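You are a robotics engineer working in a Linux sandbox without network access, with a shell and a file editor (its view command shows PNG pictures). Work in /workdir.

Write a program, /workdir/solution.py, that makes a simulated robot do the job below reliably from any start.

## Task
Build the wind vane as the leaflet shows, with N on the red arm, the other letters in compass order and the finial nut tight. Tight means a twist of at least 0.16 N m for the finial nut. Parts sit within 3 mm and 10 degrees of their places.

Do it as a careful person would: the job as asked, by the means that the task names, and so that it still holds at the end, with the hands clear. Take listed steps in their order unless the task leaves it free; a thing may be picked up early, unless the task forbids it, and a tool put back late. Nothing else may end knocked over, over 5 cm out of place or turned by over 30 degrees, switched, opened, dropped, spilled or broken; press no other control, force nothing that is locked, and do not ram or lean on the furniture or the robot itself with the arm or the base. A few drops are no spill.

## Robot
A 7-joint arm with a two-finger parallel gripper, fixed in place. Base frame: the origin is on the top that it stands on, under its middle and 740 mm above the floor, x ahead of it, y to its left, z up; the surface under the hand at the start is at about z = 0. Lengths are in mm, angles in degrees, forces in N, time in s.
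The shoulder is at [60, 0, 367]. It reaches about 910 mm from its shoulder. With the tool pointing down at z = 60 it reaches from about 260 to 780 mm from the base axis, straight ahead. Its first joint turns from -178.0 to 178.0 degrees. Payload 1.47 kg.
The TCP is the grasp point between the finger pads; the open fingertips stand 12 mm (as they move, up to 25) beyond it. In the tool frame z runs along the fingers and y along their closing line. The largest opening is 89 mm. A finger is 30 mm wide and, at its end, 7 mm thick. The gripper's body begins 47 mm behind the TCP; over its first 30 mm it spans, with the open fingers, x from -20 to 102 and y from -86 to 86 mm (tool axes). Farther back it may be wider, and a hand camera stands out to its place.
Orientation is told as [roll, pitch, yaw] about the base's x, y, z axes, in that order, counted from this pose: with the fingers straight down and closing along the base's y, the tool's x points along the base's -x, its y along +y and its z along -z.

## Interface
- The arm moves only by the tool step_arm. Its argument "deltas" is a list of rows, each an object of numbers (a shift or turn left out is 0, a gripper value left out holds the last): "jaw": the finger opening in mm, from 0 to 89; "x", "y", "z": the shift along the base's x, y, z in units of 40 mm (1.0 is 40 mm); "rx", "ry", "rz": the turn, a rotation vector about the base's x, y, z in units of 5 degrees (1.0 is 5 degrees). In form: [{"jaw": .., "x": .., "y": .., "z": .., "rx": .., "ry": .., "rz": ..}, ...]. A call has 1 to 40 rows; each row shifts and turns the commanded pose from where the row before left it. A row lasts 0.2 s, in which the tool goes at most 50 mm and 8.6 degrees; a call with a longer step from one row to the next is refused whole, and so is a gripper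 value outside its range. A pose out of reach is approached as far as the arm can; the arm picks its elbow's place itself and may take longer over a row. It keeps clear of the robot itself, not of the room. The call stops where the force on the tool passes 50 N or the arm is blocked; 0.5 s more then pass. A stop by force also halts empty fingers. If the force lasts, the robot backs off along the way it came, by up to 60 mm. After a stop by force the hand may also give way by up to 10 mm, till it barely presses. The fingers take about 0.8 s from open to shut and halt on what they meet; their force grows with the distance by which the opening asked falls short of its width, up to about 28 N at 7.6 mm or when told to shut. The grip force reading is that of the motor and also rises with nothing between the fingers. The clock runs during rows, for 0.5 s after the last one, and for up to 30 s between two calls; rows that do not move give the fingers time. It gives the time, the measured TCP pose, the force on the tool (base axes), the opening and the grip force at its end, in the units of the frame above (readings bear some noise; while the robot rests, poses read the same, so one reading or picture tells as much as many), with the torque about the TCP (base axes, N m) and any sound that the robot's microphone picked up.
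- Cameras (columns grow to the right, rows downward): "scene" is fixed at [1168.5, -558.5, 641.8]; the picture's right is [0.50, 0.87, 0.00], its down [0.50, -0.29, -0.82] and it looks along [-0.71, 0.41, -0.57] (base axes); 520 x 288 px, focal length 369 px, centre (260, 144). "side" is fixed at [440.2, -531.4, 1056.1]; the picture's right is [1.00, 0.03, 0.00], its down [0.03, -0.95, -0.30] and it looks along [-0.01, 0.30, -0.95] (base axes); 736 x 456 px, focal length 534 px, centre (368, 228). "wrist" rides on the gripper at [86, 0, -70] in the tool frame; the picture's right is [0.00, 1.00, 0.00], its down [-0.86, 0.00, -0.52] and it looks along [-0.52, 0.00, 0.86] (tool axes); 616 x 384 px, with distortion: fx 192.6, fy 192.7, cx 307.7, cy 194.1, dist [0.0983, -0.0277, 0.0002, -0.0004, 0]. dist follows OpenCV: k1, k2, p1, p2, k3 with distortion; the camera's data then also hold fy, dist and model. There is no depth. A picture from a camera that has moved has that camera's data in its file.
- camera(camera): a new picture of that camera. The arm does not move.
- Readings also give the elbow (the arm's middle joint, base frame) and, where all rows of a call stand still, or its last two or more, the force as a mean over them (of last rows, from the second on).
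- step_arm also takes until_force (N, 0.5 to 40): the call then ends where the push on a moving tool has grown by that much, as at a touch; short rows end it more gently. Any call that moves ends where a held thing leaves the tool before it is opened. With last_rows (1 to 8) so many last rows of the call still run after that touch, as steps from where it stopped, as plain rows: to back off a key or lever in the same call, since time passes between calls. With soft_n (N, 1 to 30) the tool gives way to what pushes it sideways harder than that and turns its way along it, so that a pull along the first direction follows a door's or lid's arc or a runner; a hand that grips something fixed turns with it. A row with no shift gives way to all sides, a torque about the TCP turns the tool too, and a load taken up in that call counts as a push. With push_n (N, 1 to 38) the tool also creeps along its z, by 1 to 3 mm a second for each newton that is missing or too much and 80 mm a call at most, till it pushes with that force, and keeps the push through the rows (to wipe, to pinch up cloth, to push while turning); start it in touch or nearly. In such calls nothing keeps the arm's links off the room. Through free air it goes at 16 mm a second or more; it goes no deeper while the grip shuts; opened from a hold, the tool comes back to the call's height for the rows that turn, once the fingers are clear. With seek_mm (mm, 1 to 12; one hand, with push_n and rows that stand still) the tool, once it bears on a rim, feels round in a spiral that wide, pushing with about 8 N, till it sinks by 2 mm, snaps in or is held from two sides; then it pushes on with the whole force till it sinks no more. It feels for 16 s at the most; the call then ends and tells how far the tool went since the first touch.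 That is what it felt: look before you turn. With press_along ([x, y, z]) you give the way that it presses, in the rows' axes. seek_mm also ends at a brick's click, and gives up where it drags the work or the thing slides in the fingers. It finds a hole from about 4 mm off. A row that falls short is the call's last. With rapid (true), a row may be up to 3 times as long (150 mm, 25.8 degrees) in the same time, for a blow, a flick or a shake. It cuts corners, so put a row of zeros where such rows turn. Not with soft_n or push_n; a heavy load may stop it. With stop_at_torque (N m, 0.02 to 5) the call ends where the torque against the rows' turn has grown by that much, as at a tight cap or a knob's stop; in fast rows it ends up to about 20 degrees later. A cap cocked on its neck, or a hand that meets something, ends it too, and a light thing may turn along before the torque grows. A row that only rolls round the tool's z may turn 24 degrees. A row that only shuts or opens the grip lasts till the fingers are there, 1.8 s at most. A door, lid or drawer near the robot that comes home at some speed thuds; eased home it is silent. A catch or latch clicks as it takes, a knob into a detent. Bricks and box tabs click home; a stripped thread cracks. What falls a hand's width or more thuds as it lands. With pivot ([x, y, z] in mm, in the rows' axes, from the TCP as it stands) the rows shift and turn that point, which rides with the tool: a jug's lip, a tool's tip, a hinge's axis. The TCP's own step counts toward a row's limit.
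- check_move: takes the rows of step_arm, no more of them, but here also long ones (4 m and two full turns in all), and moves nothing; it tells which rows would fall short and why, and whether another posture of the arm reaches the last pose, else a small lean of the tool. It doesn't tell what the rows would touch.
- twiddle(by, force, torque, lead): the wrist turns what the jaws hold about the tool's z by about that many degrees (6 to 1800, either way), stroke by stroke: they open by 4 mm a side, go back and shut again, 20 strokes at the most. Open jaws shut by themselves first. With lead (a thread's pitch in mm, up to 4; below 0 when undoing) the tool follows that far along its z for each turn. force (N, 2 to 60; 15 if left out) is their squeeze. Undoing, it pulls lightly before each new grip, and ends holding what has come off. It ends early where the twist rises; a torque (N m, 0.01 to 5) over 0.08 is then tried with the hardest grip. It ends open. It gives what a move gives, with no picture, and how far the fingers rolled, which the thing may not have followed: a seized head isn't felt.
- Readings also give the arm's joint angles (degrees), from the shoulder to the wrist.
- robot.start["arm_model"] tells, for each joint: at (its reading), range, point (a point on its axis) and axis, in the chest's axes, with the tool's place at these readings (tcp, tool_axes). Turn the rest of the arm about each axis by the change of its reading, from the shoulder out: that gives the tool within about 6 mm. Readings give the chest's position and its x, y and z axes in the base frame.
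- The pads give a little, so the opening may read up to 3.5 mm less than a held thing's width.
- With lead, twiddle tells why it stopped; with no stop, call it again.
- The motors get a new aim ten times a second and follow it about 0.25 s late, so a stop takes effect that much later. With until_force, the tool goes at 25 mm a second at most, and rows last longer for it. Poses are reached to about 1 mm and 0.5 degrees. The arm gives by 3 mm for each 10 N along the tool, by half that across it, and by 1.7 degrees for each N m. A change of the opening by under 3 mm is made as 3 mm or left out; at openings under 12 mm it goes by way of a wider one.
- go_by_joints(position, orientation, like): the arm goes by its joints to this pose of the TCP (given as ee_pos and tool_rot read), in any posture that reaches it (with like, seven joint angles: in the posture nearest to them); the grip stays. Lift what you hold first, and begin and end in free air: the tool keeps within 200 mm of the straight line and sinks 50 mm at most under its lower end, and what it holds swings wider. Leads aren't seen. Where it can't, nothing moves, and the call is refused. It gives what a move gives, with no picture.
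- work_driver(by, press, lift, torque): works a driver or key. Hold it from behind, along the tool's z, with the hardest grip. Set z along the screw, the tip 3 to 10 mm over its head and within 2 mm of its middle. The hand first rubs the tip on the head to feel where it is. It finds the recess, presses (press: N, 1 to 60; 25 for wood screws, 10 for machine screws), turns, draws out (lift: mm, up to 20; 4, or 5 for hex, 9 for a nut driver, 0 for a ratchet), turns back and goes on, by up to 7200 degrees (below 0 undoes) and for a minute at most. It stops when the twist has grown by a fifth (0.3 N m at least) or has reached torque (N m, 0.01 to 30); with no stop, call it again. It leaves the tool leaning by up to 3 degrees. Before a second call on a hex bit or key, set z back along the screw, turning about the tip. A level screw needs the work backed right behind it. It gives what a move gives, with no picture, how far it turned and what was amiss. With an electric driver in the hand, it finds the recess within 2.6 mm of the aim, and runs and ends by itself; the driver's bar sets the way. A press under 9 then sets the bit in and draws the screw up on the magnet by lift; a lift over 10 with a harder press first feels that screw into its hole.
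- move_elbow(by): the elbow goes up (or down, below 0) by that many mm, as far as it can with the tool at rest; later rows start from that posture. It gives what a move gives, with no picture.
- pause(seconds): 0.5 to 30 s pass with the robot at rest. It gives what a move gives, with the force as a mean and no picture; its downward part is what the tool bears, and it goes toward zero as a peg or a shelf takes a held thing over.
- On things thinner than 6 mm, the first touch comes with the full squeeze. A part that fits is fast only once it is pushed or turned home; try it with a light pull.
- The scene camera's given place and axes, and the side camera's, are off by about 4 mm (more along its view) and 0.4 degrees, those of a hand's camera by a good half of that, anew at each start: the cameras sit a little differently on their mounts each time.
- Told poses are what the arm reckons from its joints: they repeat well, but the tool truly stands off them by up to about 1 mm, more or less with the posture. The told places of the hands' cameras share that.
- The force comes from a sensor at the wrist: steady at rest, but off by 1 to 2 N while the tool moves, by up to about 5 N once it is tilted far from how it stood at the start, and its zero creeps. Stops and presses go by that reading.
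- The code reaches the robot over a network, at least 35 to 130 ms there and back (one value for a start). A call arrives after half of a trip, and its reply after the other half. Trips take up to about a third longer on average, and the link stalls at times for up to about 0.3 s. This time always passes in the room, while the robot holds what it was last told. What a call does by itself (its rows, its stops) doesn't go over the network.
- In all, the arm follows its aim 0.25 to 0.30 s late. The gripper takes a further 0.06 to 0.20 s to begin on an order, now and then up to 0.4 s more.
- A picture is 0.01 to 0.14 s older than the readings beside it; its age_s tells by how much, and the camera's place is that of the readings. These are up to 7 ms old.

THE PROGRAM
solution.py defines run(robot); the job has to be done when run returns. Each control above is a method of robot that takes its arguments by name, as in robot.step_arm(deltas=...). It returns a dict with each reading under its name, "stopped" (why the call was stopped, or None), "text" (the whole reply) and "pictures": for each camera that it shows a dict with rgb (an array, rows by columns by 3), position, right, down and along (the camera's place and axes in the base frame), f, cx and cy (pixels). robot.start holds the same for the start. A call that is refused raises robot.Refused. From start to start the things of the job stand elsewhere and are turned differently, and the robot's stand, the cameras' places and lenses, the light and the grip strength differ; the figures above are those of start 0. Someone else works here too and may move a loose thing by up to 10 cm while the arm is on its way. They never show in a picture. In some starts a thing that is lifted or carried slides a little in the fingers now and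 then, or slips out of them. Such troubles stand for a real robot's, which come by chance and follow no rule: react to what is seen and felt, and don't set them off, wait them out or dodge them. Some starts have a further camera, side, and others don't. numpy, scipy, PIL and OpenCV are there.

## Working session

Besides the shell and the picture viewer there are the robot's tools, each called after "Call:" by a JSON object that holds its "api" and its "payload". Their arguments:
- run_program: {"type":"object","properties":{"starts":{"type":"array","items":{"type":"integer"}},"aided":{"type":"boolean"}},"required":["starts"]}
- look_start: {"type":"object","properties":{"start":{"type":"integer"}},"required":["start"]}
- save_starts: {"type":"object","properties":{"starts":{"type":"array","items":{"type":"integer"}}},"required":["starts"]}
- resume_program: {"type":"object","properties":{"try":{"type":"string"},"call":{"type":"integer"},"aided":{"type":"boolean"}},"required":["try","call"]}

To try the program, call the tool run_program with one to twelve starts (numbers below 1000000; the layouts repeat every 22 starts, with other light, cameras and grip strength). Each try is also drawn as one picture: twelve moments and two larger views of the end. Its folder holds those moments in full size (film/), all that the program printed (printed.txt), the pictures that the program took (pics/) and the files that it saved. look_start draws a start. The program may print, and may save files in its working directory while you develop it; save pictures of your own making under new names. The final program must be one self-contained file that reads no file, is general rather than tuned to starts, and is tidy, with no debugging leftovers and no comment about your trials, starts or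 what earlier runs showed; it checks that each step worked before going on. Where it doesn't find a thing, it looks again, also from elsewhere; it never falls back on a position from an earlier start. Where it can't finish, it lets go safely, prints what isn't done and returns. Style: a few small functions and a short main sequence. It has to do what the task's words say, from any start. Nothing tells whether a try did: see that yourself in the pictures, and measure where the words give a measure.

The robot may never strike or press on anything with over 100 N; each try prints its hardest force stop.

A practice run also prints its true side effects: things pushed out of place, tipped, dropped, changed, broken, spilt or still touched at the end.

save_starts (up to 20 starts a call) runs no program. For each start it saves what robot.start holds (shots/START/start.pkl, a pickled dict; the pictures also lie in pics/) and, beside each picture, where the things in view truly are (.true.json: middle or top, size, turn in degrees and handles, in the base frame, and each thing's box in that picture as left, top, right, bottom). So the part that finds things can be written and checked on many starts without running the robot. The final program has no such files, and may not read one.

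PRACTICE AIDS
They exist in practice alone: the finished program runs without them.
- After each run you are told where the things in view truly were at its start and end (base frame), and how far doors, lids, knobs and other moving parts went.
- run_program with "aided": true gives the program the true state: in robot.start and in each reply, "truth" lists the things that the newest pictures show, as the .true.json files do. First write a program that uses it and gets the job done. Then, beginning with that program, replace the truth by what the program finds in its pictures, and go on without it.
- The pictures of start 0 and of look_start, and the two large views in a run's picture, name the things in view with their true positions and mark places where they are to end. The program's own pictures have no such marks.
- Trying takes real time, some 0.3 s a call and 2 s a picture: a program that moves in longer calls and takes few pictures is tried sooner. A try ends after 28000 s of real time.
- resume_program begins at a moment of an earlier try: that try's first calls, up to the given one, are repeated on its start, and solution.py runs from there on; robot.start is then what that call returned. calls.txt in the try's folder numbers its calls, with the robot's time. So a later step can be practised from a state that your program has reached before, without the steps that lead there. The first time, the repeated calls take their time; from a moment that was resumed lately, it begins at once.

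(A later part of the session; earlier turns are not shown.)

```bash
cd /workdir; cat src/10_shapes.py src/20_reach.py
```

```text
# ---------------------------------------------------------------- models of the things

def box(x, y, z):
    return np.array(list(product(x, y, z)), float)


def lathe(*rings, sides=32):
    """A round solid about z from (radius, height) rings."""
    angles = np.arange(sides) * 2 * np.pi / sides
    return np.array([(r * np.cos(a), r * np.sin(a), z) for r, z in rings for a in angles])


def plate(outline, thickness):
    """A flat piece with its outline in x and z."""
    return np.array([(x, y * thickness / 2, z) for x, z in outline for y in (-1, 1)])


def strokes(*lines):
    """The pen strokes of a letter, with its foot."""
    nib = lathe((3, 0), sides=10)[:, :2]
    return [box((-15, 15), (-9, 9), (0, 16))] + [
        plate(np.vstack([nib + a, nib + b]), 5) for line in lines for a, b in zip(line, line[1:])]


def skin(piece, spacing):
    """Points all over the surface of a convex piece."""
    points = []
    for corners in piece[ConvexHull(piece, qhull_options='QJ').simplices]:
        sides = norm(np.roll(corners, 1, 0) - np.roll(corners, 2, 0), axis=1)
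        a, b, c = corners[np.argsort(sides)]
        u, v = np.meshgrid(*[np.linspace(0, 1, int(1.5 * s / spacing) + 2) for s in (sides.max(), sides.min())])
        points.append(a + u.reshape(-1, 1) * (b - a + v.reshape(-1, 1) * (c - b)))
    return thinned(np.vstack(points), spacing)


def thinned(points, spacing):
    return points[np.unique(np.round(points / spacing) @ [1, 1e3, 1e6], return_index=True)[1]]


PEG_RADIUS, TAB_RADIUS, ARM_TOP, MAST_FOOT, MAST_TOP = 18, 105, 14, 50, 146
PEG_ANGLES = (30, 150, 270)
TABS = {'N': (0, 1), 'E': (1, 0), 'W': (-1, 0), 'S': (0, -1)}
S_LINE = [(9.8 * np.cos(a), 7.8 + 7.9 * np.sin(a)) for a in np.radians(np.linspace(25, 245, 7))]
S_LINE = np.vstack([S_LINE, np.negative(S_LINE)[::-1]]) + (0, 34.5)
PEG = np.vstack([box((-3, 3), (-3, 3), (8, 17.5)), box((-2.1, 2.1), (-2.1, 2.1), [19.5])])
CUP = lathe((17.9, -1.5), *[(17.9 * np.cos(a), 17.9 * np.sin(a)) for a in np.radians([0, 15, 30, 45, 60, 75, 88])], sides=24)
CUP_MIDDLE = np.array([51.7, -5.8, 18.9])
SHEET = np.vstack([box((-210, 210), (-97, -96), [1]), box((-210, 210), (54, 55), [265])])
PIECES = {
    'N': strokes([(-11, 18), (-11, 51), (11, 18), (11, 51)]),
    'E': strokes([(10, 51), (-9, 51), (-9, 18), (10, 18)], [(-9, 34.5), (6, 34.5)]),
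    'S': strokes(S_LINE),
    'W': strokes([(-15.6, 51), (-8, 18), (0, 44.3), (8, 18), (15.6, 51)]),
    'bearing': [lathe((12.9, 0.3), (12.9, 9.7)),
                *[lathe((r, -0.3 * i), (r, 10 + 0.3 * i)) for i, r in enumerate((9.8, 6.7, 4.3))]],
    'hub': [lathe((27.1, 0), (27.1, 8)), lathe((7.5, 8), (7.5, 22)), lathe((4.3, -0.3), (4.3, 22.3)),
            *[(PEG + PEG_RADIUS * X) @ spin(2, a).T for a in PEG_ANGLES]],
    'scoop': [box((-7.8, 7.8), (-7.6, 7.6), (0, 14)), box((-3.3, 3.3), (-3.3, 3.3), (-0.3, 14.3)),
              box((7, 38), (-2.7, 1.8), (5.1, 12.7)), CUP @ spin(0, -90).T + CUP_MIDDLE],
    'cover': [lathe((27.2, 0), (27.2, 4.5), (11, 8)), lathe((9.6, 8), (9.6, 30)), lathe((4.5, 29), (4.5, 30.3))],
    'vane': [lathe((9.7, 0), (9.7, 22)), box((-42, 67), (-1.9, 1.9), (9.3, 14.3)),
             lathe((10.2, 67), (0.5, 103), sides=16) @ spin(1, 90).T + 11 * Z,
             plate([(-34, 12.6), (-46, 4.4), (-63, 1.4), (-87, 5.8), (-105, 12.3), (-105, 19.7),
                    (-90.5, 27), (-60.5, 32), (-44.5, 25)], 2.6),
             plate([(-90.5, 27), (-85.3, 36), (-66, 41), (-60.5, 32)], 2.6),
             plate([(-105, 12.3), (-121, 3.8), (-116, 18.5), (-105, 19.7)], 2.6),
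             plate([(-105, 12.3), (-116, 18.5), (-121.5, 34), (-105, 19.7)], 2.6)],
    'nut': [lathe((14.1, 4), (14.1, 14)), lathe((8.5, 0), (8.5, 4)), lathe((11.3, 14), (0.5, 28.6))],
    'cross': [box((-123, 123), (-15.5, 15.5), (0, 13.5)), box((-15.5, 15.5), (-123, 123), (0, 13.5)),
              lathe((43.4, 0), (43.4, 16)), lathe((15.2, 16), (11, MAST_FOOT)),
              lathe((4, MAST_FOOT), (4, MAST_TOP), sides=12),
              *[box((-6.4, 6.4), (-2.4, 2.4), (13, 25.4)) + np.multiply((*way, 0), TAB_RADIUS)
                for way in TABS.values()]],
    'board': [box((-55, 55), (-90, 90), (0, 12)),
              *[piece + y * Y for y in (-60, 0, 60)
                for piece in (box((-38, -32), (-3, 3), (12, 20)), box((-14, -6), (-12, 12), (12, 17)))]],
    'rest': [box((-100, 100), (-20, 20), (0, 12)), lathe((3.5, 12), (3.5, 24), sides=8) + 10 * X],
    'leaflet': [SHEET],
    'easel': [SHEET, box((-210, 210), (-97, 100), (0, 3)),
              np.vstack([box((-170, 170), (-95, 100), [0]), box((-170, 170), (55, 62), [265])])],
    'stand': [box((-148, 143), (-138, 223), (62, 108)), lathe((115, 0), (115, 70)),
              lathe((75, 100), (75, 420)) + (60, 0, 0), lathe((50, 100), (50, 900)) + (-110, 175, 0)],
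    'walls': [box((-680, 680), (480, 485), (0, 170)), box((-700, -695), (-500, 500), (0, 900))],
}


def kind(name):
    return name.split()[0]


def without(things, *names):
    return {name: T for name, T in things.items() if name not in names}


@cache
def surface(name):
    size = np.ptp(np.vstack(PIECES[kind(name)]), axis=0)
    return np.vstack([skin(piece, np.clip(np.median(size) / 45, 2, 12)) for piece in PIECES[kind(name)]])


# ---------------------------------------------------------------- the robot's shape and reach

SHOULDER = np.array([60, 0, 367.])
UPPER, FORE, HAND = np.array([(52.5, 0, 293), (-77.5, 0, 342.5), (-76, 0, 246.8)])
JOINT_MIN = np.array([-168, -100, -168, 36, -168, -75, -168])
JOINT_MAX = np.array([168, 100, 168, 174, 168, 135, 168])
LEAST_WRIST, MOST_SWIVEL = -5, 60
DOWN = np.diag([-1., 1, -1])
REFUSED_POSTURES = []


def frames(q):
    """The poses of the seven joints in the postures q; the last is the tool's."""
    R, at, found = np.eye(3), SHOULDER, []
    for i, link in enumerate((0 * Z, 0 * Z, 0 * Z, UPPER, FORE, 0 * Z, HAND)):
        at = at + R @ link
        R = R @ spin(2 - i % 2, q[..., i] + 180 * (i == 6))
        found.append(pose(at, R))
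    return np.stack(found, -3)


def warp(q, offsets):
    """What turns a pose that is reckoned from the joint readings q into the true one."""
    return frames(q + offsets)[6] @ inverse(frames(np.array(q))[6])


def postures(tool):
    """Postures that reach a pose, for many angles of the last joint."""
    q7 = np.arange(JOINT_MIN[6], JOINT_MAX[6], 3.)
    R6 = tool[:3, :3] @ spin(2, 180 - q7)
    span = tool[:3, 3] - R6 @ HAND - SHOULDER
    bend = ((span ** 2).sum(1) - UPPER @ UPPER - FORE @ FORE) / (2 * norm(UPPER) * norm(FORE))
    q4 = np.degrees(np.arccos(np.clip(bend, -1, 1)) + np.arccos(unit(UPPER) @ unit(FORE)))
    sin, _, cos = unit(spin(1, -q4) @ UPPER + FORE).T[..., None]
    u, y6 = unit(span), R6[:, :, 1]
    rise = (u * y6).sum(1, keepdims=True)
    across = unit(y6 - u * rise)
    share = -cos / sin * rise / np.sqrt(np.maximum(1 - rise ** 2, 1e-9))
    found = []
    for side, flip in product((1, -1), (1, -1)):
        aside = side * np.sqrt(np.clip(1 - share ** 2, 0, 1)) * np.cross(u, across)
        z4 = cos * u + sin * (share * across + aside)
        x4 = (u - cos * z4) / sin
        R4 = np.stack([x4, np.cross(z4, x4), z4], -1)
        R3, W = R4 @ spin(1, -q4), R4.swapaxes(1, 2) @ R6
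        q1, q3 = np.arctan2(flip * R3[:, 1, 2], flip * R3[:, 0, 2]), np.arctan2(flip * R3[:, 2, 1], -flip * R3[:, 2, 0])
        q5, q6 = np.arctan2(-W[:, 0, 1], W[:, 1, 1]), np.arctan2(-W[:, 2, 0], W[:, 2, 2])
        q2 = flip * np.arccos(np.clip(R3[:, 2, 2], -1, 1))
        q = np.column_stack([*np.degrees([q1, q2, q3]), q4, *np.degrees([q5, q6]), q7])
        found.append(q[(abs(bend) < 1) & (abs(share[:, 0]) < 1)])
    found = np.vstack(found)
    return found[slack(found) > 0]


def slack(q):
    """How far a posture is within those that the robot takes as asked: elbow up and not folded, wrist not flipped."""
    elbow, wrist = np.moveaxis(frames(q)[..., 3:5, :3, 3] - SHOULDER, -2, 0)
    swivel = np.degrees(np.arccos((unit(np.cross(wrist, elbow)) * unit(np.cross(wrist, Z))).sum(-1)))
    folded = np.interp(abs(q[..., 4] + 40), (65, 90), (166, 159))
    return np.min([play(q), q[..., 5] - LEAST_WRIST, MOST_SWIVEL - swivel, folded - q[..., 3],
                   *[abs(q - refused)[..., 3:6].max(-1) - 8 for refused in REFUSED_POSTURES]], 0)


def play(q):
    """How far the joints are from their limits."""
    return np.minimum(q - JOINT_MIN, JOINT_MAX - q).min(-1)


def in_reach(tools):
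    x, y, z = np.einsum('...i,...ij->j...', SHOULDER - tools[..., :3, 3], tools[..., :3, :3])
    return np.hypot(np.hypot(x, y) + HAND[0], z + HAND[2]) < 640


def track(q, goal):
    """The postures that q turn into when the tool goes to a goal nearby with the least motion."""
    for _ in range(3):
        F = frames(q)
        axes = np.stack([F[:, i, :3, 2 - i % 2] for i in range(7)], 1)
        J = np.dstack([np.cross(axes, F[:, 6:, :3, 3] - F[:, :, :3, 3]), 300 * axes])
        miss = np.hstack([goal[..., :3, 3] - F[:, 6, :3, 3], 300 * np.radians(turn_between(F[:, 6], goal))])
        q = q + np.degrees(J @ np.linalg.solve(J.swapaxes(1, 2) @ J + 25 * np.eye(6), miss[..., None]))[..., 0]
    return q


def tip(opening):
    """How far the fingertips stand beyond the TCP."""
    return np.sqrt(55 ** 2 - (opening / 2 - 9) ** 2) - 29.6


def balls(x, y, z, radius):
    return np.array([(*at, radius) for at in product(x, y, z)], float)


CAMERA = balls([90], [0], [-83], 30)
BODY = np.vstack([
    balls((-16, 16), range(-32, 33, 8), [-49], 6), balls((-4, 4), (-32, -16, 0, 16, 32), [-65], 20),
    balls([0], (-16, 16), (-105, -130, -155, -180), 42),
    balls([-44], [0], (-100, -115), 22), CAMERA, balls([60], [0], [-108], 22)])
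LINKS = {2: np.vstack([balls([0], [0], [190], 68), balls([52], (-35, 35), [293], 70)]),
         3: np.vstack([balls([-77], [0], (40, 90, 140), 58), balls([-30], [-65], (0, 40, 80), 58)]),
         4: np.vstack([balls([0], [0], (-165, -125, -40, 0), 54), balls([0], [-55], (-110, -70, -30, 5), 52)]),
         6: balls([0], [0], (-215, -250, -280), 52)}


@cache
def hand_balls(opening):
    """The hand as balls in the tool's frame: rows of x, y, z and radius."""
    side, end, both = opening / 2, tip(opening), np.array([-1, 1])
    return np.vstack([
        BODY, balls(np.linspace(-12.5, 12.5, 6), both * (side + 3.5), end - 3.5 - 5 * np.arange(8), 3.5),
        balls((-3, 3), both * (side + 6.5), end - 17.5 - 7 * np.arange(5), 6.5),
        balls([0], both * (side + 20), [end - 56], 15), balls([0], both * (0.7 * side + 41), (end - 68, end - 85), 15)])


def load_balls(name, held):
    points = thinned(apply(held, surface(name)), 7)
    return np.column_stack([points, np.full(len(points), 2)])


def lowest(poses, shape):
    return (poses[..., 2, :3] @ shape[:, :3].T - shape[:, 3]).min(-1) + poses[..., 2, 3]


class Space:
    """The free room among some things, above a floor."""

    def __init__(self, things, floor=0):
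        self.tree = cKDTree(np.vstack([apply(T, surface(name)) for name, T in things.items()]))
        self.floor = floor

    def room(self, poses, shape):
        """The gap round a shape of balls, for each of its poses; it is told up to 20 mm."""
        gaps = np.full(poses.shape[:-2], 20.)
        for group in filter(len, (shape[shape[:, 3] < 10], shape[shape[:, 3] >= 10])):
            centres = apply(poses, group[:, :3])
            near = self.tree.query(centres, distance_upper_bound=group[:, 3].max() + 20)[0]
            gaps = np.minimum(gaps, (np.minimum(near, centres[..., 2] - self.floor) - group[:, 3]).min(-1))
        return gaps

    def arm_room(self, q):
        F = frames(q)
        upper_arm = apply(F[..., 2, :, :], LINKS[2][:, :3])[..., None, :]
        body = apply(F[..., 6, :, :], BODY[::3, :3])[..., None, :, :]
        return np.min([norm(upper_arm - body, axis=-1).min((-1, -2)) - 140,
                       *[self.room(F[..., i, :, :], shape) for i, shape in LINKS.items()]], 0)

    def ways(self, *path):
        """The postures from which the arm can follow a path, and how awkward each one is."""
        first = q = postures(path[0])
        ease = slack(q)
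        for A, B in zip(path, path[1:] + path[-1:]):
            for goal in between(A, B, 30, 10) if len(q) else ():
                q = track(q, goal)
                ease = np.where(gap(frames(q)[:, 6], goal)[0] < 0.5, np.minimum(ease, play(q)), 0)
            good = (ease > 0) & (self.arm_room(q) > 10)
            first, q, ease = first[good], q[good], ease[good]
        good = self.arm_room(first) > 10
        first, ease = first[good], ease[good]
        return first, 6 * np.maximum(20 - ease, 0) + np.maximum(abs(first[:, 1:3]) - (70, 40), 0) @ (1.5, 2)


def joint_steps(a, b, degrees):
    """Evenly spaced postures from a (left out) to b."""
    count = int((abs(b - a) * (1, 1, 1, 1, 0.7, 0.7, 0.5)).max() / degrees) + 1
    return np.linspace(a, b, count + 1)[1:]


def route(space, shape, start, goals, awkward, floor):
    """Postures that lead from start to one of the goals by free, straight moves of the joints."""
    if not len(goals):
        raise Trouble('out of reach')
    weights, ends = np.array([1.2, 1.5, 1, 1, 0.7, 0.7, 0.4]), frames(np.array([start, goals[0]]))[:, 6]

    def room(q):
        """Away from both ends the hand also keeps above the floor, under which things may have been moved."""
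        tools = frames(q)[:, 6]
        funnel = lowest(ends, shape) - 25 + 0.6 * norm(tools[:, None, :2, 3] - ends[:, :2, 3], axis=-1)
        return np.min([space.arm_room(q), space.room(tools, shape), lowest(tools, shape) - funnel.min(1).clip(max=floor)], 0)

    def free(a, b, widening):
        """A move may begin or end in a narrow place, but has to keep clear in between."""
        steps = joint_steps(nodes[a], nodes[b], 1.2)
        gone = widening * np.arange(len(steps))
        needed = np.minimum(margin[a] + gone, margin[b] + gone[::-1]).clip(max=12)
        return all((room(steps[::stride]) > needed[::stride]).all() for stride in (-6, 1))

    near = np.argsort(norm((goals - start) * weights, axis=1) + awkward)[:36:3]
    layers = [np.vstack([start, goals[near]])]
    for _ in range(5):
        layers.append(track(layers[-1], shifted(frames(layers[-1])[:, 6], 45 * Z)))
    mixed = layers[3][0] + RANDOM.random((200, 1)) * (RANDOM.choice(layers[3][1:], 200) - layers[3][0])
    vias = np.vstack([*layers[1:], track(layers[0], backed(frames(layers[0])[:, 6], 45)), RANDOM.normal(mixed, 20),
                      RANDOM.normal(start, 10, (60, 7)), RANDOM.normal(RANDOM.choice(layers[0][1:], 60), 10)])
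    nodes = np.vstack([layers[0], vias[(play(vias) > -3) & (room(vias) > 16)]])
    margin, risk = room(nodes) - 2, 15 * np.maximum(-slack(nodes), 0)
    for widening in (0.6, 0):
        lengths, checked = norm((nodes[:, None] - nodes) * weights, axis=2) + 20 + risk, set()
        for _ in range(300):
            far, before = dijkstra(lengths, indices=0, return_predecessors=True)
            path = [1 + np.argmin(far[1:1 + len(near)] + awkward[near])]
            if np.isinf(far[path[0]]):
                break
            while path[0]:
                path.insert(0, before[path[0]])
            moves = set(zip(path, path[1:])) - checked
            if not moves:
                return nodes[path]
            checked |= moves
            for a, b in moves:
                lengths[a, b] *= 1 + max(-slack(joint_steps(nodes[a], nodes[b], 10)).min(), 0) / 10
                if not free(a, b, widening):
                    lengths[a, b] = 0
                    lengths[a] *= 1.1
                    lengths[:, b] *= 1.1
    raise Trouble('no free way for the arm')
```

```bash
cd /workdir; cat src/30_grips.py src/35_seats.py src/45_viewpoints.py
```

```text
# ---------------------------------------------------------------- ways to hold and to move a part

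# tool: its pose in the frame of the held part; aim: the same before the jaws have squared the part up.
Hold = namedtuple('Hold', 'tool aim width opening cost')
# place: where the part is let go; end: the pose that it then settles into.
Plan = namedtuple('Plan', 'hold place end')


def round_sites(height, width, depths, cost=0):
    return [(height * Z, spin(2, a) @ Y, width, depths, cost) for a in range(0, 180, 15)]


def letter_sites(width):
    return [(34 * Z, Y, 5, (14, 9, 4), 0), (10 * Z, Y, 18, (6, 4), 10), (10 * Z, X, 30, (6, 4), 15),
            *[((0, y, 14), X, 30, (3, 1.5), 35) for y in (-5.3, 5.3)],
            *[(46 * Z, X, width, (8,), 40)] * (width > 0)]


# Where a part can be pinched: middle, closing line, width, how deep the pads go (best first), cost.
SITES = {
    'N': letter_sites(28), 'E': letter_sites(25), 'W': letter_sites(0), 'S': letter_sites(25),
    'bearing': round_sites(5.2, 26, (3.5,)),
    'hub': round_sites(5.2, 54, (3.5,)) + [(R @ (PEG_RADIUS, 0, 14), R @ Y, 6, (4, 2.5), 70) for R in spin(2, PEG_ANGLES)],
    'scoop': [(7 * Z, Y, 15, (5, 3.5), 0), (7 * Z, Z, 14, (5, 3.5), 0), ((21, 0, 9), Z, 7.6, (4,), 20),
              *[((51.7, y, 18.9), spin(1, a) @ X, 35.6, depths, cost + abs(a)) for a in (-60, -30, 0, 12, 24, 60, 90)
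                for y, depths, cost in ((-5.5, (7, 5.5, 4), 5), (-2.5, (3,), 65))]],
    'cover': round_sites(19, 19, (8, 5)) + round_sites(2, 54, (7, 3.5), 30),
    'vane': [(12 * Z, Y, 20, (8, 4), 0), (17.5 * Z, Y, 20, (4,), 25), (11 * Z, Z, 22, (6, 4), 20), (20 * Z, X, 20, (3.5,), 50)],
    'nut': round_sites(9, 28, (6, 4)) + round_sites(11, 28, (3,), 30),
}
FIRM, HOVER = 62, 45


@cache
def holds(part):
    """All holds of a kind of part in which only the pads touch it, as arrays."""
    own, found = Space({part: pose()}, -np.inf), []
    for middle, across, width, depths, cost in SITES[part]:
        ahead = unit(np.cross(across, np.cross(across, Z + 1e-6 * X)))
        for sign, side, depth in product((1, -1), (0, -6, 6, -10, 10, -12.5, 12.5), depths):
            axes = np.column_stack([np.cross(sign * across, ahead), sign * across, ahead])
            tools = pose(middle, axes @ spin(1, np.arange(0, 360, 10))) @ pose((side, 0, depth - tip(width)))
            tools = tools[own.room(tools, hand_balls(width + 3)) > 1]
            found += [(T, T, width, width + 12, cost + abs(side) + 2 * (depths[0] - depth)) for T in tools]
    return Hold(*map(np.array, zip(*found)))


def some(options, rows):
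    return Hold(*[column[rows] for column in options])


def with_skewed(part, lying):
    """The holds of a part, and those that come at a thin place askew, so that the jaws turn it."""
    options = [holds(part)]
    thin = some(options[0], options[0].width < 10)
    pinch = (thin.tool @ pose(18 * Z))[:, :3, 3]
    for turn in (-36, -18, 18, 36):
        aims = pose(pinch, turn_matrix(turn * lying[2, :3])) @ shifted(thin.tool, -pinch)
        skewed = thin._replace(aim=aims, opening=thin.opening + 24, cost=thin.cost + 40 + abs(turn))
        options.append(some(skewed, Space({part: pose()}, -np.inf).room(aims, hand_balls(40)) > 2))
    return Hold(*map(np.concatenate, zip(*options)))


def lean(tools):
    return np.degrees(np.arccos(np.clip(-tools[..., 2, 2], -1, 1)))


def pose_cost(tools, width):
    """Low for a tool that stands steeply, with level pads and its camera above; endless out of reach or in the bench."""
    x, y, z, height = np.moveaxis(tools[..., 2, :], -1, 0)
    tips = height + (tip(width) - 3.5) * z - 12.5 * abs(x) - (width / 2 + 3.5) * abs(y) - 3.5
    cost = lean(tools) ** 2 / 120 + 25 * abs(y) + 30 * np.maximum(-x, 0)
    return np.where(in_reach(tools) & (lean(tools) < 72) & (tips > 1) & (lowest(tools, CAMERA) > 5), cost, np.inf)


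def squeeze_cost(space, tools, options):
    """Low for holds with room for the hand, both open and shut; endless for those without."""
    cost = np.full(len(tools), np.inf)
    for width, opening in set(zip(options.width, options.opening)):
        rows = np.flatnonzero((options.width == width) & (options.opening == opening))
        for shape, least in ((BODY, 5), (hand_balls(width), 1), (hand_balls(opening), 1)):
            room = space.room(tools[rows], shape)
            rows, room = rows[room > least], room[room > least]
        cost[rows] = 5 * np.maximum(5 - room, 0)
    return cost


def swept(path):
    return np.array([tool for A, B in zip(path, path[1:]) for tool in between(A, B, 8, 8)])


def passable(space, hold, path):
    """Whether the open hand and the arm can follow a path."""
    return space.room(swept(path), hand_balls(hold.opening)).min() > 1 and len(space.ways(*path)[0]) > 0


def on_top(name, T):
    """A part's pose for planning: raised where it seems to reach into the bench."""
    return shifted(T, max(-0.6 - apply(T, surface(name))[:, 2].min(), 0) * Z)


def pick_path(space, name, hold, lying):
    """The way to a hold and on with the part: straight up, or else out from under something. None without one."""
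    tool, load = lying @ hold.aim, load_balls(name, inverse(hold.aim))
    lifted, eased = shifted(tool, 14 * Z), shifted(tool, 3 * Z)
    lifts = [(lifted, shifted(tool, HOVER * Z)), (lifted, backed(lifted, HOVER)), (eased, backed(eased, HOVER))]
    lifts += [(eased, shifted(eased, aside), shifted(tool, aside + HOVER * Z))
              for aside in spin(2, range(0, 360, 45)) @ (60 * X)]
    lifts.sort(key=lambda lift: max(-0.5 - space.room(swept(lift), load).min(), 0))
    paths = [(backed(tool, HOVER), tool, *lift) for lift in lifts[:3]]
    return next((path for path in paths if passable(space, hold, path)), None)


def place_path(tool, drop):
    return shifted(tool, drop * Z), tool, backed(tool, HOVER)


def usable(space, options, lying):
    """The holds that the hand has room for where the part lies."""
    options = some(options, np.isfinite(pose_cost(lying @ options.aim, options.width)))
    tools = lying @ options.aim
    options = options._replace(cost=options.cost + pose_cost(tools, options.width) + squeeze_cost(space, tools, options))
    return some(options, np.isfinite(options.cost))


def plans(things, name, options, drop, places, ends, extra=0):
    """Plans that the arm can manage, one for each end and the best first. A part not among the things is in hand."""
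    space, lying = Space(without(things, name)), on_top(name, things[name]) if name in things else None
    options = options if lying is None else usable(space, options, lying)
    pickable = cache(lambda row: lying is None or pick_path(space, name, some(options, row), lying))
    cost = options.cost[:, None] + extra + np.array([pose_cost(place @ options.tool, options.width) for place in places]).T
    for _ in range(8):
        rows, spots = np.nonzero(np.isfinite(cost))
        cheapest = np.argsort(cost[rows, spots])[:1500]
        rows, spots = rows[cheapest], spots[cheapest]
        tools = places[spots] @ options.tool[rows]
        total, cost[rows, spots] = cost[rows, spots] + squeeze_cost(space, tools, some(options, rows)), np.inf
        while np.isfinite(total).any():
            i = total.argmin()
            hold, spot = some(options, rows[i]), spots[i]
            alike = np.less(np.transpose(gap(hold.aim, options.aim)), (7, 5)).all(1)
            if not pickable(rows[i]):
                alike &= (len(alike) > 200) | (np.arange(len(alike)) == rows[i])
                cost[alike] = total[alike[rows]] = np.inf
            elif not passable(space, hold, place_path(tools[i], drop)):
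                cost[alike, spot] = total[alike[rows] & (spots == spot)] = np.inf
            else:
                yield Plan(hold, places[spot], ends[spot])
                same = (ends == ends[spot]).all((1, 2))
                cost[:, same] = total[same[spots]] = np.inf


# ---------------------------------------------------------------- where the parts go

STEPS = ['N', 'E', 'W', 'S', 'bearing', 'hub', 'scoop 1', 'scoop 2', 'scoop 3', 'cover', 'vane', 'nut']
HEIGHTS = {'bearing': 50, 'hub': 60, 'cover': 82, 'vane': 112, 'nut': 134}
TURNS = {**dict.fromkeys('NES', [0]), 'W': [0, 180], 'hub': [0, 120, 240], 'vane': [0]}
TILTS = {'bearing': [45], 'hub': [40, 60], 'cover': [40, 60], 'nut': [20]}
SIDES = {'hub': 90, 'cover': 125, 'nut': 90}
THREAD, FORK, NUT_TORQUE, NUT_LEAD = 12, 13, 0.21, 1.5
# A part may slide down in the fingers by SAG, so it is carried to a LOFT above its place.
SAG, LOFT = 25, 35
BENCH = (-500, 540), (-240, 390)


def carrier(name):
    return 'hub' if kind(name) == 'scoop' else 'cross'


def seats(things, name):
    """The poses in which a part may end, as the leaflet shows it."""
    if kind(name) == 'scoop':
        pegs = things['hub'] @ yawed(PEG_ANGLES) @ pose((PEG_RADIUS, 0, 8))
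        others = np.array(list(without(things, name).values()))
        return np.array([peg for peg in pegs if gap(peg, others)[0].min() > 10])
    at = (*np.multiply(TABS[name], TAB_RADIUS), ARM_TOP) if name in TABS else HEIGHTS[name] * Z
    return things['cross'] @ pose(at, spin(2, TURNS.get(name, range(0, 360, 30))))


def sits(things, name):
    """Whether a part stands on its seat; the hub and what it carries may have turned about the mast."""
    T = inverse(things['cross']) @ things[name]
    if name in TABS:
        return np.less(gap(things[name], seats(things, name)), [[3], [10]]).all(0).any()
    place = (PEG_RADIUS, HEIGHTS['hub'] + 8) if carrier(name) == 'hub' else (0, HEIGHTS[name])
    return norm(np.subtract((norm(T[:2, 3]), T[2, 3]), place)) < 3 and T[2, 2] > np.cos(np.radians(10))


def on_mast(things, name):
    T = inverse(things['cross']) @ things[name]
    return norm(T[:2, 3]) < 4 and T[2, 2] > np.cos(np.radians(15))


def centred(things, name):
    """A part's pose set right on the mast, turned as it is."""
    yaw = heading((inverse(things['cross']) @ things[name])[:3, 0])
    return things['cross'] @ pose(HEIGHTS[name] * Z, spin(2, yaw))


def distance(T, name, U, other):
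    return cKDTree(apply(T, surface(name))).query(apply(U, surface(other)))[0].min()


def entry(name):
    """How far above its seat a part first meets its tab, its peg or the mast."""
    return MAST_TOP - HEIGHTS[name] if name in HEIGHTS else 11.5


def direct_plan(things, name):
    """A plan that takes a part from where it lies onto its seat; bearing and nut only need starting."""
    options, places, drop = holds(kind(name)), seats(things, name), entry(name)
    camera_below = np.maximum(-options.tool[:, 2, 0], 0)
    options = some(options._replace(cost=options.cost + 80 * camera_below), options.cost < FIRM)
    if name in ('bearing', 'nut'):
        places, drop = shifted(places, (drop - 3) * Z), 3
    if name == 'nut':
        options = some(options, (options.tool[:, 2, 2] < -0.999) & (norm(options.tool[:, :2, 3], axis=1) < 0.1))
    return next(plans(things, name, options, drop + LOFT, places, places), None)


def free_spots(things, name, near):
    """A few clear places on the bench, within easy reach and well back from its edge."""
    grid = patch(pose(), (-480, 480), (-130, 190), 20).reshape(-1, 3)
    spots = apply(things['cross'], grid) * (1, 1, 0)
    room = Space(without(things, name)).tree.query(spots)[0] - min(bounds(name)[1], 90)
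    cost = abs(norm(spots, axis=1) - 500) + 6 * np.maximum(60 - room, 0) + 0.2 * norm(spots - near, axis=1)
    cost = np.where(norm(grid, axis=1) > 170, cost + 2 * np.maximum(-70 - grid[:, 1], 0), np.inf)
    chosen = []
    for _ in range(3):
        chosen.append(spots[cost.argmin()])
        cost[norm(spots - chosen[-1], axis=1) < 120] = np.inf
    return chosen


def attitudes(part):
    """Ways to right a part on the bench: the turn and the height in which it is let go, and their cost."""
    if part == 'scoop':
        turns = [(spin(0, -roll) @ spin(2, pitch), abs(roll - 90) + abs(pitch))
                 for roll, pitch in [*product([90], (0, 40, -40, 65, -65)), *product((45, 135, 0), [0])]]
    else:
        turns = [(np.eye(3), 0)] + [(spin(0, tilt) @ spin(2, a), 20 + tilt)
                                    for tilt in TILTS.get(part, ()) for a in range(0, 360, 30)]
    return [(R, height, cost + 8 * height) for height in (0, 6) for R, cost in turns]


def bench_plans(things, name, options, lying, count):
    """Plans that set a part down within easy reach: so many that right it, that lay it on its side, that leave it as it lies."""
    def laid(R, height):
        return pose(height * Z - (*(R @ bounds(name)[0])[:2], (surface(name) @ R[2]).min()), R)

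    spots = np.vstack([pose(spot, spin(2, range(0, 360, 30))) for spot in free_spots(things, name, lying[:3, 3])])
    on_side = [(spin(0, SIDES[name]) @ spin(2, a), 0, 0) for a in range(0, 360, 60) if name in SIDES and lying[2, 2] < -0.65]
    for ways in filter(None, (attitudes(kind(name)), on_side, [(lying[:3, :3], 0, 0)])):
        places = spots[:, None] @ [laid(R, height) for R, height, _ in ways]
        costs = [cost for _, _, cost in ways] + RANDOM.uniform(0, 15, (len(spots), 1))
        ends = np.repeat(places[:, 0], len(ways), 0)
        yield from islice(plans(things, name, options, LOFT, places.reshape(-1, 4, 4), ends, costs.ravel()), count)


def staging_plan(things, name, onward=direct_plan):
    """A plan that sets a part down so that onward, if given, finds a plan from there."""
    options, count = with_skewed(kind(name), things[name]), 14 if onward is direct_plan else 5
    for plan in bench_plans(things, name, options, things[name], count):
        if not onward or onward({**things, name: plan.end}, name):
            return plan


def parking_plan(things, name, hold, lying):
    """A plan that sets the held part down."""
    return next(bench_plans(things, name, Hold(*map(np.array, zip(hold))), lying, 1), None)


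def viewpoints(space, arm, mount, target, way, distance, floor):
    """Tool poses from which the hand camera sees a target from about that way and distance, the best first."""
    count = 3000
    ways = unit(unit(way) + RANDOM.normal(0, 0.9, (count, 3)) * RANDOM.random((count, 1)))
    farther = 1 + 0.9 * RANDOM.random(count) ** 2
    right = unit(np.cross(ways, RANDOM.normal(size=(count, 3))))
    axes = np.stack([right, np.cross(right, ways), -ways], -1) @ spin(0, RANDOM.uniform(-22, -4, count))
    eyes = target + ways * distance * farther[:, None]
    tools = pose(eyes, axes) @ inverse(mount)
    cost = np.degrees(np.arccos(ways @ unit(way))) + 70 * (farther - 1) + lean(tools) ** 2 / 150
    cost += 0.06 * gap(tools, arm.tool)[1]
    hand = hand_balls(round(arm.opening))
    rows = np.flatnonzero(in_reach(tools) & (ways[:, 2] > 0.3) & (lowest(tools, hand) > floor + 15))
    rows = rows[np.argsort(cost[rows])[:600]]
    rows = rows[space.room(tools[rows], hand) > 15]
    sight = np.linspace(eyes[rows], target + 50 * ways[rows], 16)
    rows = rows[space.tree.query(sight, distance_upper_bound=8)[0].min(0) > 7]
    found = []
    for i in rows:
        q, awkward = space.ways(tools[i])
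        if len(q):
            found.append((cost[i] + 0.08 * (norm(q - arm.joints, axis=1) + awkward).min(), i))
        if len(found) == 6:
            break
    return [tools[i] for _, i in sorted(found)]
```

```bash
cd /workdir; cat src/50_fit.py src/55_search.py
```

```text
# ---------------------------------------------------------------- fitting models to pictures

Match = namedtuple('Match', 'points pull miss weight support')
# offsets: of the joints' readings; error: in how the camera sits; clarity: how plainly its pictures show edges.
Calibration = namedtuple('Calibration', 'offsets error clarity', defaults=(np.zeros(7), pose(), 1))


def hand_pieces(opening):
    side, end = opening / 2, tip(opening)
    finger = [box((-17, 17), (side, side + 8), (end - 45, end + 1)), box((-13, 13), (side + 2, side + 15), (end - 45, end - 9)),
              np.vstack([box((-20, 20), (side + 2, side + 20), [end - 26]), box((-20, 20), (8, 0.7 * side + 62), [-60])])]
    return [*finger, *[piece * (1, -1, 1) for piece in finger], box((-40, 40), (-60, 60), (-160, -45))]


@cache
def faces(part, opening=0):
    """The planes of each piece of a model."""
    return [np.unique(ConvexHull(piece).equations.round(4), axis=0)
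            for piece in (hand_pieces(opening) if part == 'hand' else PIECES[part])]


@cache
def edges(part):
    """Short stretches of a model's edges: middle, span and the normals of the faces on both sides."""
    spacing, rows = max(1.5, np.median(np.ptp(np.vstack(PIECES[part]), axis=0)) / 50), []
    for piece in PIECES[part]:
        hull = ConvexHull(piece)
        for i, k in product(range(len(hull.simplices)), range(3)):
            normals = hull.equations[[i, hull.neighbors[i, k]], :3]
            if i < hull.neighbors[i, k] and normals[0] @ normals[1] < 0.9999:
                a, b = piece[np.delete(hull.simplices[i], k)]
                count = int(norm(b - a) / spacing) + 1
                rows += [(a + (t + 0.5) / count * (b - a), (b - a) / count, *normals) for t in range(count)]
    rows = np.array(rows)
    for planes, (out, back) in product(faces(part), ((2, 3), (3, 2))):
        beside = rows[:, 0] + 0.5 * rows[:, out] - 0.15 * rows[:, back]
        rows = rows[(beside @ planes[:, :3].T + planes[:, 3]).max(1) > 0]
    return rows


def covered(points, eye, T, pieces):
    """Which points a thing at pose T hides from the eye."""
    hidden, ends = np.zeros(len(points), bool), apply(inverse(T), np.vstack([points, eye]))
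    for planes in pieces:
        heights = ends @ planes[:, :3].T + planes[:, 3] + 0.3
        near, far = heights[:-1], heights[-1]
        t = near / (near - far + 1e-9)
        enter = np.where(near > 0, np.where(far > 0, 2, t), 0).max(1)
        hidden |= enter < np.where((near <= 0) & (far > 0), t, 1).min(1)
    return hidden


def camera_pose(picture):
    return pose(picture['position'], np.column_stack([picture[axis] for axis in ('right', 'down', 'along')]))


class View:
    """A picture of the hand camera, freed of its distortion."""
    ZOOM = 1.5

    def __init__(self, picture, readings, calibration):
        K = np.array([[picture['f'], 0, picture['cx'] - 0.5], [0, picture['fy'], picture['cy'] - 0.5], [0, 0, 1]])
        self.size = np.multiply(picture['rgb'].shape[1::-1], self.ZOOM).astype(int)
        self.focal, self.centre = self.ZOOM * picture['f'], self.ZOOM * K[:2, 2]
        lens = np.column_stack([self.focal * X, self.focal * Y, (*self.centre, 1)])
        maps = cv2.initUndistortRectifyMap(K, np.array(picture['dist']), None, lens, self.size, cv2.CV_32FC1)
        self.rgb = cv2.remap(picture['rgb'], *maps, cv2.INTER_CUBIC, borderMode=cv2.BORDER_REPLICATE)
        self.valid = cv2.erode(cv2.remap(np.ones(picture['rgb'].shape[:2], np.uint8), *maps, cv2.INTER_NEAREST),
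                               np.ones((7, 7)), borderValue=0)
        self.joints, self.opening = np.array(readings['joint angles']), readings['gripper_width']
        self.told = told_pose(readings), camera_pose(picture)
        self.correct(calibration)

    def correct(self, calibration):
        self.tool, self.camera = warp(self.joints, calibration.offsets) @ self.told @ [pose(), calibration.error]
        self.clarity = calibration.clarity

    @cached_property
    def slopes(self):
        return [cv2.Scharr(self.rgb, cv2.CV_16S, *way) for way in ((1, 0), (0, 1))]

    @cached_property
    def masks(self):
        """For each colour its pixels, packed as bits; the teal of the bench sets the white balance."""
        logs = np.log(np.float32(self.rgb) + 8)
        some = logs[::4, ::4][self.valid[::4, ::4] > 0]
        teal = (some[:, 1:] - some[:, :1]).min(1) > 0.1
        red, green, blue = cv2.split(logs - np.median(some[teal] if teal.any() else some, 0))
        redness = red - green - 0.42
        strength, hue = cv2.cartToPolar(redness, green - blue - 0.05, angleInDegrees=True)
        tints = np.dstack([(hue + 90) % 360 - 90, strength, green, redness])
        return {colour: np.packbits(cv2.inRange(tints, *zip(*limits))) for colour, limits in TINTS.items()}

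    @cached_property
    def bench(self):
        """The pixels within the outline of the bench top."""
        teal = cv2.morphologyEx(self.coloured(['teal']) * self.valid, cv2.MORPH_OPEN, np.ones((5, 5)))
        blobs = [blob for blob in cv2.findContours(teal, cv2.RETR_EXTERNAL, cv2.CHAIN_APPROX_SIMPLE)[0]
                 if cv2.contourArea(blob) > 2000]
        return cv2.fillConvexPoly(teal, cv2.convexHull(np.vstack(blobs)), 1) > 0 if blobs else teal > 0

    def coloured(self, colours):
        bits = np.bitwise_or.reduce([self.masks[colour] for colour in colours])
        return np.unpackbits(bits, count=self.valid.size).reshape(self.valid.shape) > 0

    def project(self, points):
        local = apply(inverse(self.camera), points)
        return self.focal * local[..., :2] / np.maximum(local[..., 2:], 1) + self.centre

    def sees(self, points, things):
        """Which points are in the picture and not hidden."""
        seen, eye = sample(self.valid, self.project(points)[None])[0] > 0, self.camera[:3, 3]
        seen[seen] = ~covered(points[seen], eye, self.tool, faces('hand', round(self.opening)))
        for name, T in things.items():
            middle, radius = bounds(name)
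            rays, line = points[seen] - eye, apply(T, middle[None])[0] - eye
            near = np.flatnonzero(seen)[norm(np.cross(unit(rays), line), axis=1) < radius]
            if len(near):
                seen[near] = ~covered(points[near], eye, T, faces(kind(name)))
        return seen

    def outline(self, name, T, things):
        """The stretches of a thing's edges that show in the picture."""
        rows = edges(kind(name))
        facing = np.einsum('nk,njk->nj', unit(apply(inverse(T), self.camera[None, :3, 3]) - rows[:, 0]), rows[:, 2:])
        rim = (facing[:, 0] > 0) != (facing[:, 1] > 0)
        crease = (facing.min(1) > 0.1) & ((rows[:, 2] * rows[:, 3]).sum(1) < 0.8)
        rows = rows[rim | crease]
        return rows[self.sees(apply(T, rows[:, 0]), {**things, name: T})]

    def match(self, rows, T, reach):
        """Looks across each stretch, within reach (pixels), for the edge in the picture."""
        points = apply(T, rows[:, 0])
        at = self.project(points)
        span = self.project(apply(T, rows[:, 0] + rows[:, 1])) - at
        along, steps = unit(span), np.arange(-int(2 * reach) - 2, int(2 * reach) + 3)
        across = along[:, ::-1] * (1, -1)
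        slope = np.stack([sample(image, at[:, None] + steps[:, None] * across[:, None]) for image in self.slopes], -1) / 32
        height, slant = [norm(np.einsum('nsck,nk->nsc', slope, way), axis=2) for way in (across, along)]
        before, peak, after = height[:, :-2], height[:, 1:-1], height[:, 2:]
        miss = steps[1:-1] + 0.5 * (after - before) / np.maximum(2 * peak - before - after, 1e-6)
        clear = np.maximum(peak - slant[:, 1:-1], 0) * (peak >= np.maximum(before, after))
        worth = clear / (clear + 6) * np.exp(-0.5 * np.minimum(miss / reach, 9) ** 2)
        edge = np.arange(len(rows)), worth.argmax(1)
        local = apply(inverse(self.camera), points)
        pull = np.column_stack([across, -(across * local[:, :2]).sum(1) / local[:, 2]]) * self.focal / local[:, 2:]
        return Match(points, pull @ self.camera[:3, :3].T, miss[edge].clip(-50, 50), worth[edge], norm(span, axis=1))


def sample(image, at):
    return cv2.remap(image, np.float32(at), None, cv2.INTER_LINEAR) if at.size else np.zeros(at.shape[:2] + image.shape[2:])


@cache
def bounds(name):
    """Middle and radius of a ball round a thing."""
    corners = np.vstack(PIECES[kind(name)])
    middle = (corners.min(0) + corners.max(0)) / 2
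    return middle, norm(corners - middle, axis=1).max()


def middle_of(name, T):
    return apply(T, bounds(name)[0][None])[0]


def levers(points, pull, about):
    """How a shift (mm) and a turn (degrees) about a point move the edges across the picture."""
    return np.hstack([pull, np.radians(np.cross(points - about, pull))])


def twisted(T, twist, about):
    return pose(about + twist[:3], turn_matrix(twist[3:])) @ shifted(T, -about)


def fit(views, name, T, things, doubt, reach, axes=np.eye(3), about=None):
    """Fits a thing's edges to the pictures. doubt: how far shift and turn may be off, for each of the axes.

    Returns the pose and the share of its outline that the pictures bear out."""
    start, about, twist = T, middle_of(name, T) if about is None else about, np.zeros(6)
    scale = np.kron(np.eye(2), axes) / doubt
    stiffness = scale @ scale.T
    for turn, width in enumerate(np.geomspace(reach, 1.1, 9)):
        if turn % 3 == 0:
            outlines = [view.outline(name, T, things) for view in views]
        found = Match(*map(np.concatenate, zip(*[view.match(rows, T, width) for view, rows in zip(views, outlines)])))
        J, weight = levers(found.points, found.pull, about + twist[:3]), found.weight * found.support / (4 * width ** 2)
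        twist += np.linalg.solve(J.T * weight @ J + stiffness, J.T * weight @ found.miss - stiffness @ twist)
        T = twisted(start, twist, about)
    return T, found.weight @ found.support / (found.support.sum() + 20) / views[0].clarity


def calibrate(views, name, T, things):
    """Calibrates arm and camera by pictures of one upright thing. Returns its pose and the calibration."""
    start, about, twist = T, middle_of(name, T), np.zeros(19)
    stiffness = np.diag(np.power([10, 10, 0.3, 0.05, 0.05, 5, 3, 3, 6, 0.4, 0.4, 0.4, *[0.2] * 7], -2.))
    for width in np.geomspace(9, 1.1, 18):
        normal, pull = stiffness.copy(), -stiffness @ twist
        for view in views:
            found = view.match(view.outline(name, T, things), T, width)
            camera, *joints = [-levers(found.points, found.pull, A[:3, 3]) @ np.kron(np.eye(2), A[:3, :3])
                               for A in (view.camera, *frames(view.joints))]
            J = np.column_stack([levers(found.points, found.pull, middle_of(name, T)), camera,
                                 *[joint[:, 5 - i % 2] for i, joint in enumerate(joints)]])
            weight = found.weight * found.support / (4 * width ** 2)
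            normal, pull = normal + J.T * weight @ J, pull + J.T * weight @ found.miss
        twist += np.linalg.solve(normal, pull)
        T, calibration = twisted(start, twist[:6], about), Calibration(twist[12:], pose(twist[6:9], turn_matrix(twist[9:12])))
        for view in views:
            view.correct(calibration)
    return T, calibration._replace(clarity=min(fit(views, name, T, things, [0.1] * 6, 1.2)[1] / 0.6, 1.1))


# ---------------------------------------------------------------- finding things by colour and shape

Guess = namedtuple('Guess', 'score name pose')

# Limits of hue (degrees), strength, lightness and redness (logs of ratios).
ANY = (-999, 999)
TINTS = {
    'teal': ((135, 225), (0.32, 9), (-1.2, 9), ANY),
    'red': ((-15, 32), (0.5, 9), ANY, ANY),
    'orange': ((28, 76), ANY, (-9, 0.3), (0.48, 9)),
    'copper': ((28, 86), (0.25, 9), (-9, 0.3), (0.12, 9)),
    'gold': ((70, 105), (0.5, 9), ANY, (-9, 0.48)),
    'wood': ((42, 95), (0.2, 1.5), (-1.2, 9), (-9, 0.48)),
    'white': (ANY, (0, 0.25), (-0.55, 9), ANY),
    'paper': (ANY, (0, 0.25), (0.1, 9), ANY),
    'grey': (ANY, (0, 0.3), (-1.6, 0.4), ANY),
    'black': (ANY, (0, 0.5), (-9, -0.5), (-0.42, 9)),
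    'dark': (ANY, (0, 0.7), (-9, -1.2), ANY),
    'seal': ((-25, 42), (0.13, 1.3), (-1.1, 0.6), ANY)}
COLOURS = {
    **dict.fromkeys('ESW', ['white']), **dict.fromkeys(('board', 'rest'), ['wood']),
    'N': ['red'], 'bearing': ['seal'], 'hub': ['grey'], 'scoop': ['orange'], 'cover': ['black', 'dark'],
    'vane': ['copper'], 'nut': ['gold'], 'cross': ['black', 'grey', 'red'], 'leaflet': ['paper']}
# Turns that leave a thing's silhouette much the same.
TWINS = {**dict.fromkeys(('N', 'E', 'S', 'board', 'rest'), yawed([180])), 'hub': yawed(range(15, 120, 15)),
         'scoop': pose(7 * Z, turn_matrix(np.outer(range(45, 360, 45), unit(np.array([52, 0, 12]))))) @ pose(-7 * Z)}
UPRIGHT, TUMBLED = (5, 5, 0.2, 0.1, 0.1, 10), (5, 5, 5, 10, 10, 10)


def best(guesses):
    return max(guesses, key=lambda found: found.score)


def grown(mask):
    return cv2.dilate(np.uint8(mask), np.ones((5, 5))) > 0


def silhouette(view, pieces, T):
    mask = np.zeros_like(view.valid)
    for piece in pieces:
        points = apply(T, np.linspace(piece[:, None], piece, 12).reshape(-1, 3) if len(piece) == 8 else piece)
        points = points[(points - view.camera[:3, 3]) @ view.camera[:3, 2] > 10]
        if len(points):
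            cv2.fillConvexPoly(mask, cv2.convexHull(view.project(points).clip(-9999, 9999).astype(np.int32)), 1)
    return grown(mask)


def evidence(view, colours, things):
    """Per pixel: how much it speaks for a further thing of these colours, and whether it tells anything."""
    sought = grown(view.coloured(colours)) & ~view.coloured(['teal'])
    telling = (view.valid > 0) & ~silhouette(view, hand_pieces(view.opening), view.tool)
    if colours != ['paper']:
        telling &= view.bench | ~sought
    for name, T in things.items():
        if name in ('easel', 'stand'):
            telling &= ~silhouette(view, PIECES[name], T)
        elif kind(name) != 'walls':
            telling &= ~(silhouette(view, PIECES[kind(name)], T) & grown(view.coloured(COLOURS[kind(name)])) & sought)
    return cv2.GaussianBlur(np.float32(np.dstack([np.where(sought, 1, -1) * telling, telling])), (0, 0), 1.2)


def votes(views, maps, points):
    """The mean vote for each row of points; near views count most, and blind ones a little."""
    vote = weight = 0
    for view, image in zip(views, maps):
        nearness = 1 / ((points[:, :1] - view.camera[:3, 3]) ** 2).sum((1, 2))
        ayes, telling = sample(image, view.project(points)).mean(1).T
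        vote, weight = vote + nearness * ayes, weight + nearness * (telling + 0.8 / len(views))
    return vote / weight * (1 + 0.8 / len(views))


@cache
def marks(part):
    """Points spread over a thing that show its colour."""
    margin = 0.96 * edges('leaflet')[:, 0] + 0.04 * SHEET.mean(0)
    points = {'bearing': lathe((8.2, 10), sides=70), 'leaflet': margin}.get(part, surface(part))
    chosen, far = [], np.full(len(points), np.inf)
    for _ in range(70):
        chosen.append(points[far.argmax()])
        far = np.minimum(far, norm(points - chosen[-1], axis=1))
    return np.array(chosen)


def likeness(views, maps, part, poses):
    """How well the silhouette of a thing lies on its colour, from -1 to 1."""
    points = apply(poses, marks(part))
    return votes(views, maps, points) - 0.03 * np.maximum(-1 - points[..., 2].min(1), 0)


@cache
def rests(part):
    """Poses in which a part can lie on the bench."""
    planes, middle = ConvexHull(np.vstack(PIECES[part])).equations, surface(part).mean(0)
    feet = middle - planes[:, :3] * (planes @ (*middle, 1))[:, None]
    stable = planes[(feet @ planes[:, :3].T + planes[:, 3]).max(1) < 0.3]
    lying = pose(-stable[:, 3:] * Z, np.array([Rotation.align_vectors([-Z], [down])[0].as_matrix() for down in stable[:, :3]]))
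    leaning = pose(9 * Z, spin(0, RANDOM.uniform(0, 360, len(lying)))) @ pose(-7 * Z)
    return np.vstack([lying, leaning]) if part == 'scoop' else lying


def climb(views, maps, part, spots, yaws, tumbled):
    """Tries many poses at some spots and improves the best of them at random."""
    count, (middle, radius) = 6000 if tumbled else 1500, bounds(part)
    poses = yawed(RANDOM.choice(yaws, count)) @ (RANDOM.choice(rests(part), count) if tumbled else pose())
    shifts = RANDOM.choice(spots, count) - apply(poses, RANDOM.choice(marks(part), (count, 1)))[:, 0]
    shifts[:, 2] = RANDOM.choice([0, 0, 12], count) * (part in SITES)
    poses = shifted(poses, shifts)
    scores = likeness(views, maps, part, poses)
    spread = np.multiply((1, 1, 0.5 * tumbled, tumbled, 0.7 * tumbled, 2), np.repeat((2 + radius / 12, 7), 3))
    for keep, scale in zip(np.geomspace(count / 50, 8, 11).astype(int), np.geomspace(1.3, 0.1, 11)):
        poses, twists = poses[np.argsort(-scores)[:keep]], RANDOM.normal(0, scale, (keep, 20, 6)) * spread
        twists[:, 0], about = 0, apply(poses, middle[None])
        turns = turn_matrix(twists[..., 3:].reshape(-1, 3)).reshape(keep, 20, 3, 3)
        tried = pose(about + twists[..., :3], turns) @ shifted(poses[:, None], -about)
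        scores = likeness(views, maps, part, tried.reshape(-1, 4, 4)).reshape(keep, 20)
        poses, scores = tried[np.arange(keep), scores.argmax(1)], scores.max(1)
    kept = []
    for T in poses[np.argsort(-scores)]:
        if all(np.greater(gap(T, other), (8, 25)).any() for other in kept):
            kept.append(T)
    return kept[:3]


def judged(views, maps, name, T, things, tumbled):
    """Fits a rough pose to the edges and scores it; lying poses start a little behind."""
    if name == 'bearing' and T[2, 2] < -0.5:
        T = T @ pose(10 * Z, DOWN)
    T, share = fit(views, name, T, things, TUMBLED if tumbled else UPRIGHT, 4 + bounds(name)[1] / 30)
    return Guess(share + 0.4 * likeness(views, maps, kind(name), T[None])[0] - 0.06 * tumbled, name, T)


def guess(views, maps, names, things, spots, yaws):
    """Guesses at what lies at some spots: upright at first, then in any pose."""
    guesses = []
    for tumbled in [True] if kind(names[0]) == 'scoop' else [False, True] if kind(names[0]) in SITES else [False]:
        if max([found.score for found in guesses], default=0) < 0.8:
            for name in names:
                poses = climb(views, maps, kind(name), spots, yaws, tumbled)
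                poses += [poses[0] @ turn for turn in TWINS.get(kind(name), ())]
                guesses += [judged(views, maps, name, T, things, tumbled) for T in poses]
    return guesses


def search(views, names, things, area, tries, yaws=range(360)):
    """Guesses, the best first, at the likeliest places of an area, for things of one colour."""
    maps = [evidence(view, COLOURS[kind(names[0])], things) for view in views]
    hot = np.max([[votes(views, maps, row[:, None] + height * Z) for row in area] for height in (8, 20)], 0).clip(0, 1) ** 2
    radius, guesses = bounds(names[0])[1], []
    for _ in range(tries):
        heat = cv2.GaussianBlur(hot, (0, 0), radius / 4 / norm(area[0, 1] - area[0, 0]))
        seed = area.reshape(-1, 3)[heat.argmax()]
        spots = area[(hot > 0.1) & (norm(area - seed, axis=2) < radius)]
        if not len(spots):
            break
        blur = [norm(view.camera[:3, 3] - seed) / (sample(image, view.project(seed[None, None]))[0, 0, 1] + 0.3 * view.sees(seed[None], {})[0] + 0.01)
                for view, image in zip(views, maps)]
        guesses += guess(*[[items[i] for i in np.argsort(blur)[:4]] for items in (views, maps)], names, things, spots, yaws)
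        hot[norm(area - seed, axis=2) < 0.7 * radius] = 0
    return sorted(guesses, key=lambda found: -found.score)


def patch(T, xs, ys, spacing=4):
    """A grid of points on the bench."""
    x, y = np.meshgrid(np.arange(*xs, spacing), np.arange(*ys, spacing))
    return apply(T, np.dstack([x, y, 0 * x])) * (1, 1, 0)


LOOKALIKES = [[['board'], ['rest']], [['N'], ['vane'], ['nut'], ['scoop 1', 'scoop 2', 'scoop 3']],
              [['E', 'S', 'W'], ['hub'], ['cover']], [['bearing']]]


def discover(views, wanted, things, area, spare=1, least=0.45):
    """Searches an area for some things, those of strong colours first; returns the poses of those found."""
    found = {}
    for group in LOOKALIKES:
        guesses, known = [], {**things, **found}
        group = [[name for name in names if name in wanted] for names in group]
        for names in filter(None, group):
            guesses += search(views, sorted(set(map(kind, names))), known, area, sum(map(len, group)) + spare)
        for score, part, T in sorted(guesses, key=lambda guess: -guess.score):
            names = [name for name in wanted if kind(name) == part and name not in found]
            if names and score > least and not any(overlap(part, T, *other) for other in found.items()):
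                found[names[0]] = T
    return found


def overlap(name, T, other, U):
    """Whether two things would take up the same room."""
    inside = [(apply(inverse(U) @ T, surface(name)) @ planes[:, :3].T + planes[:, 3]).max(1) < 1 for planes in faces(kind(other))]
    return np.any(inside, 0).mean() > (0.25 if kind(other) not in SITES else 0.08)
```

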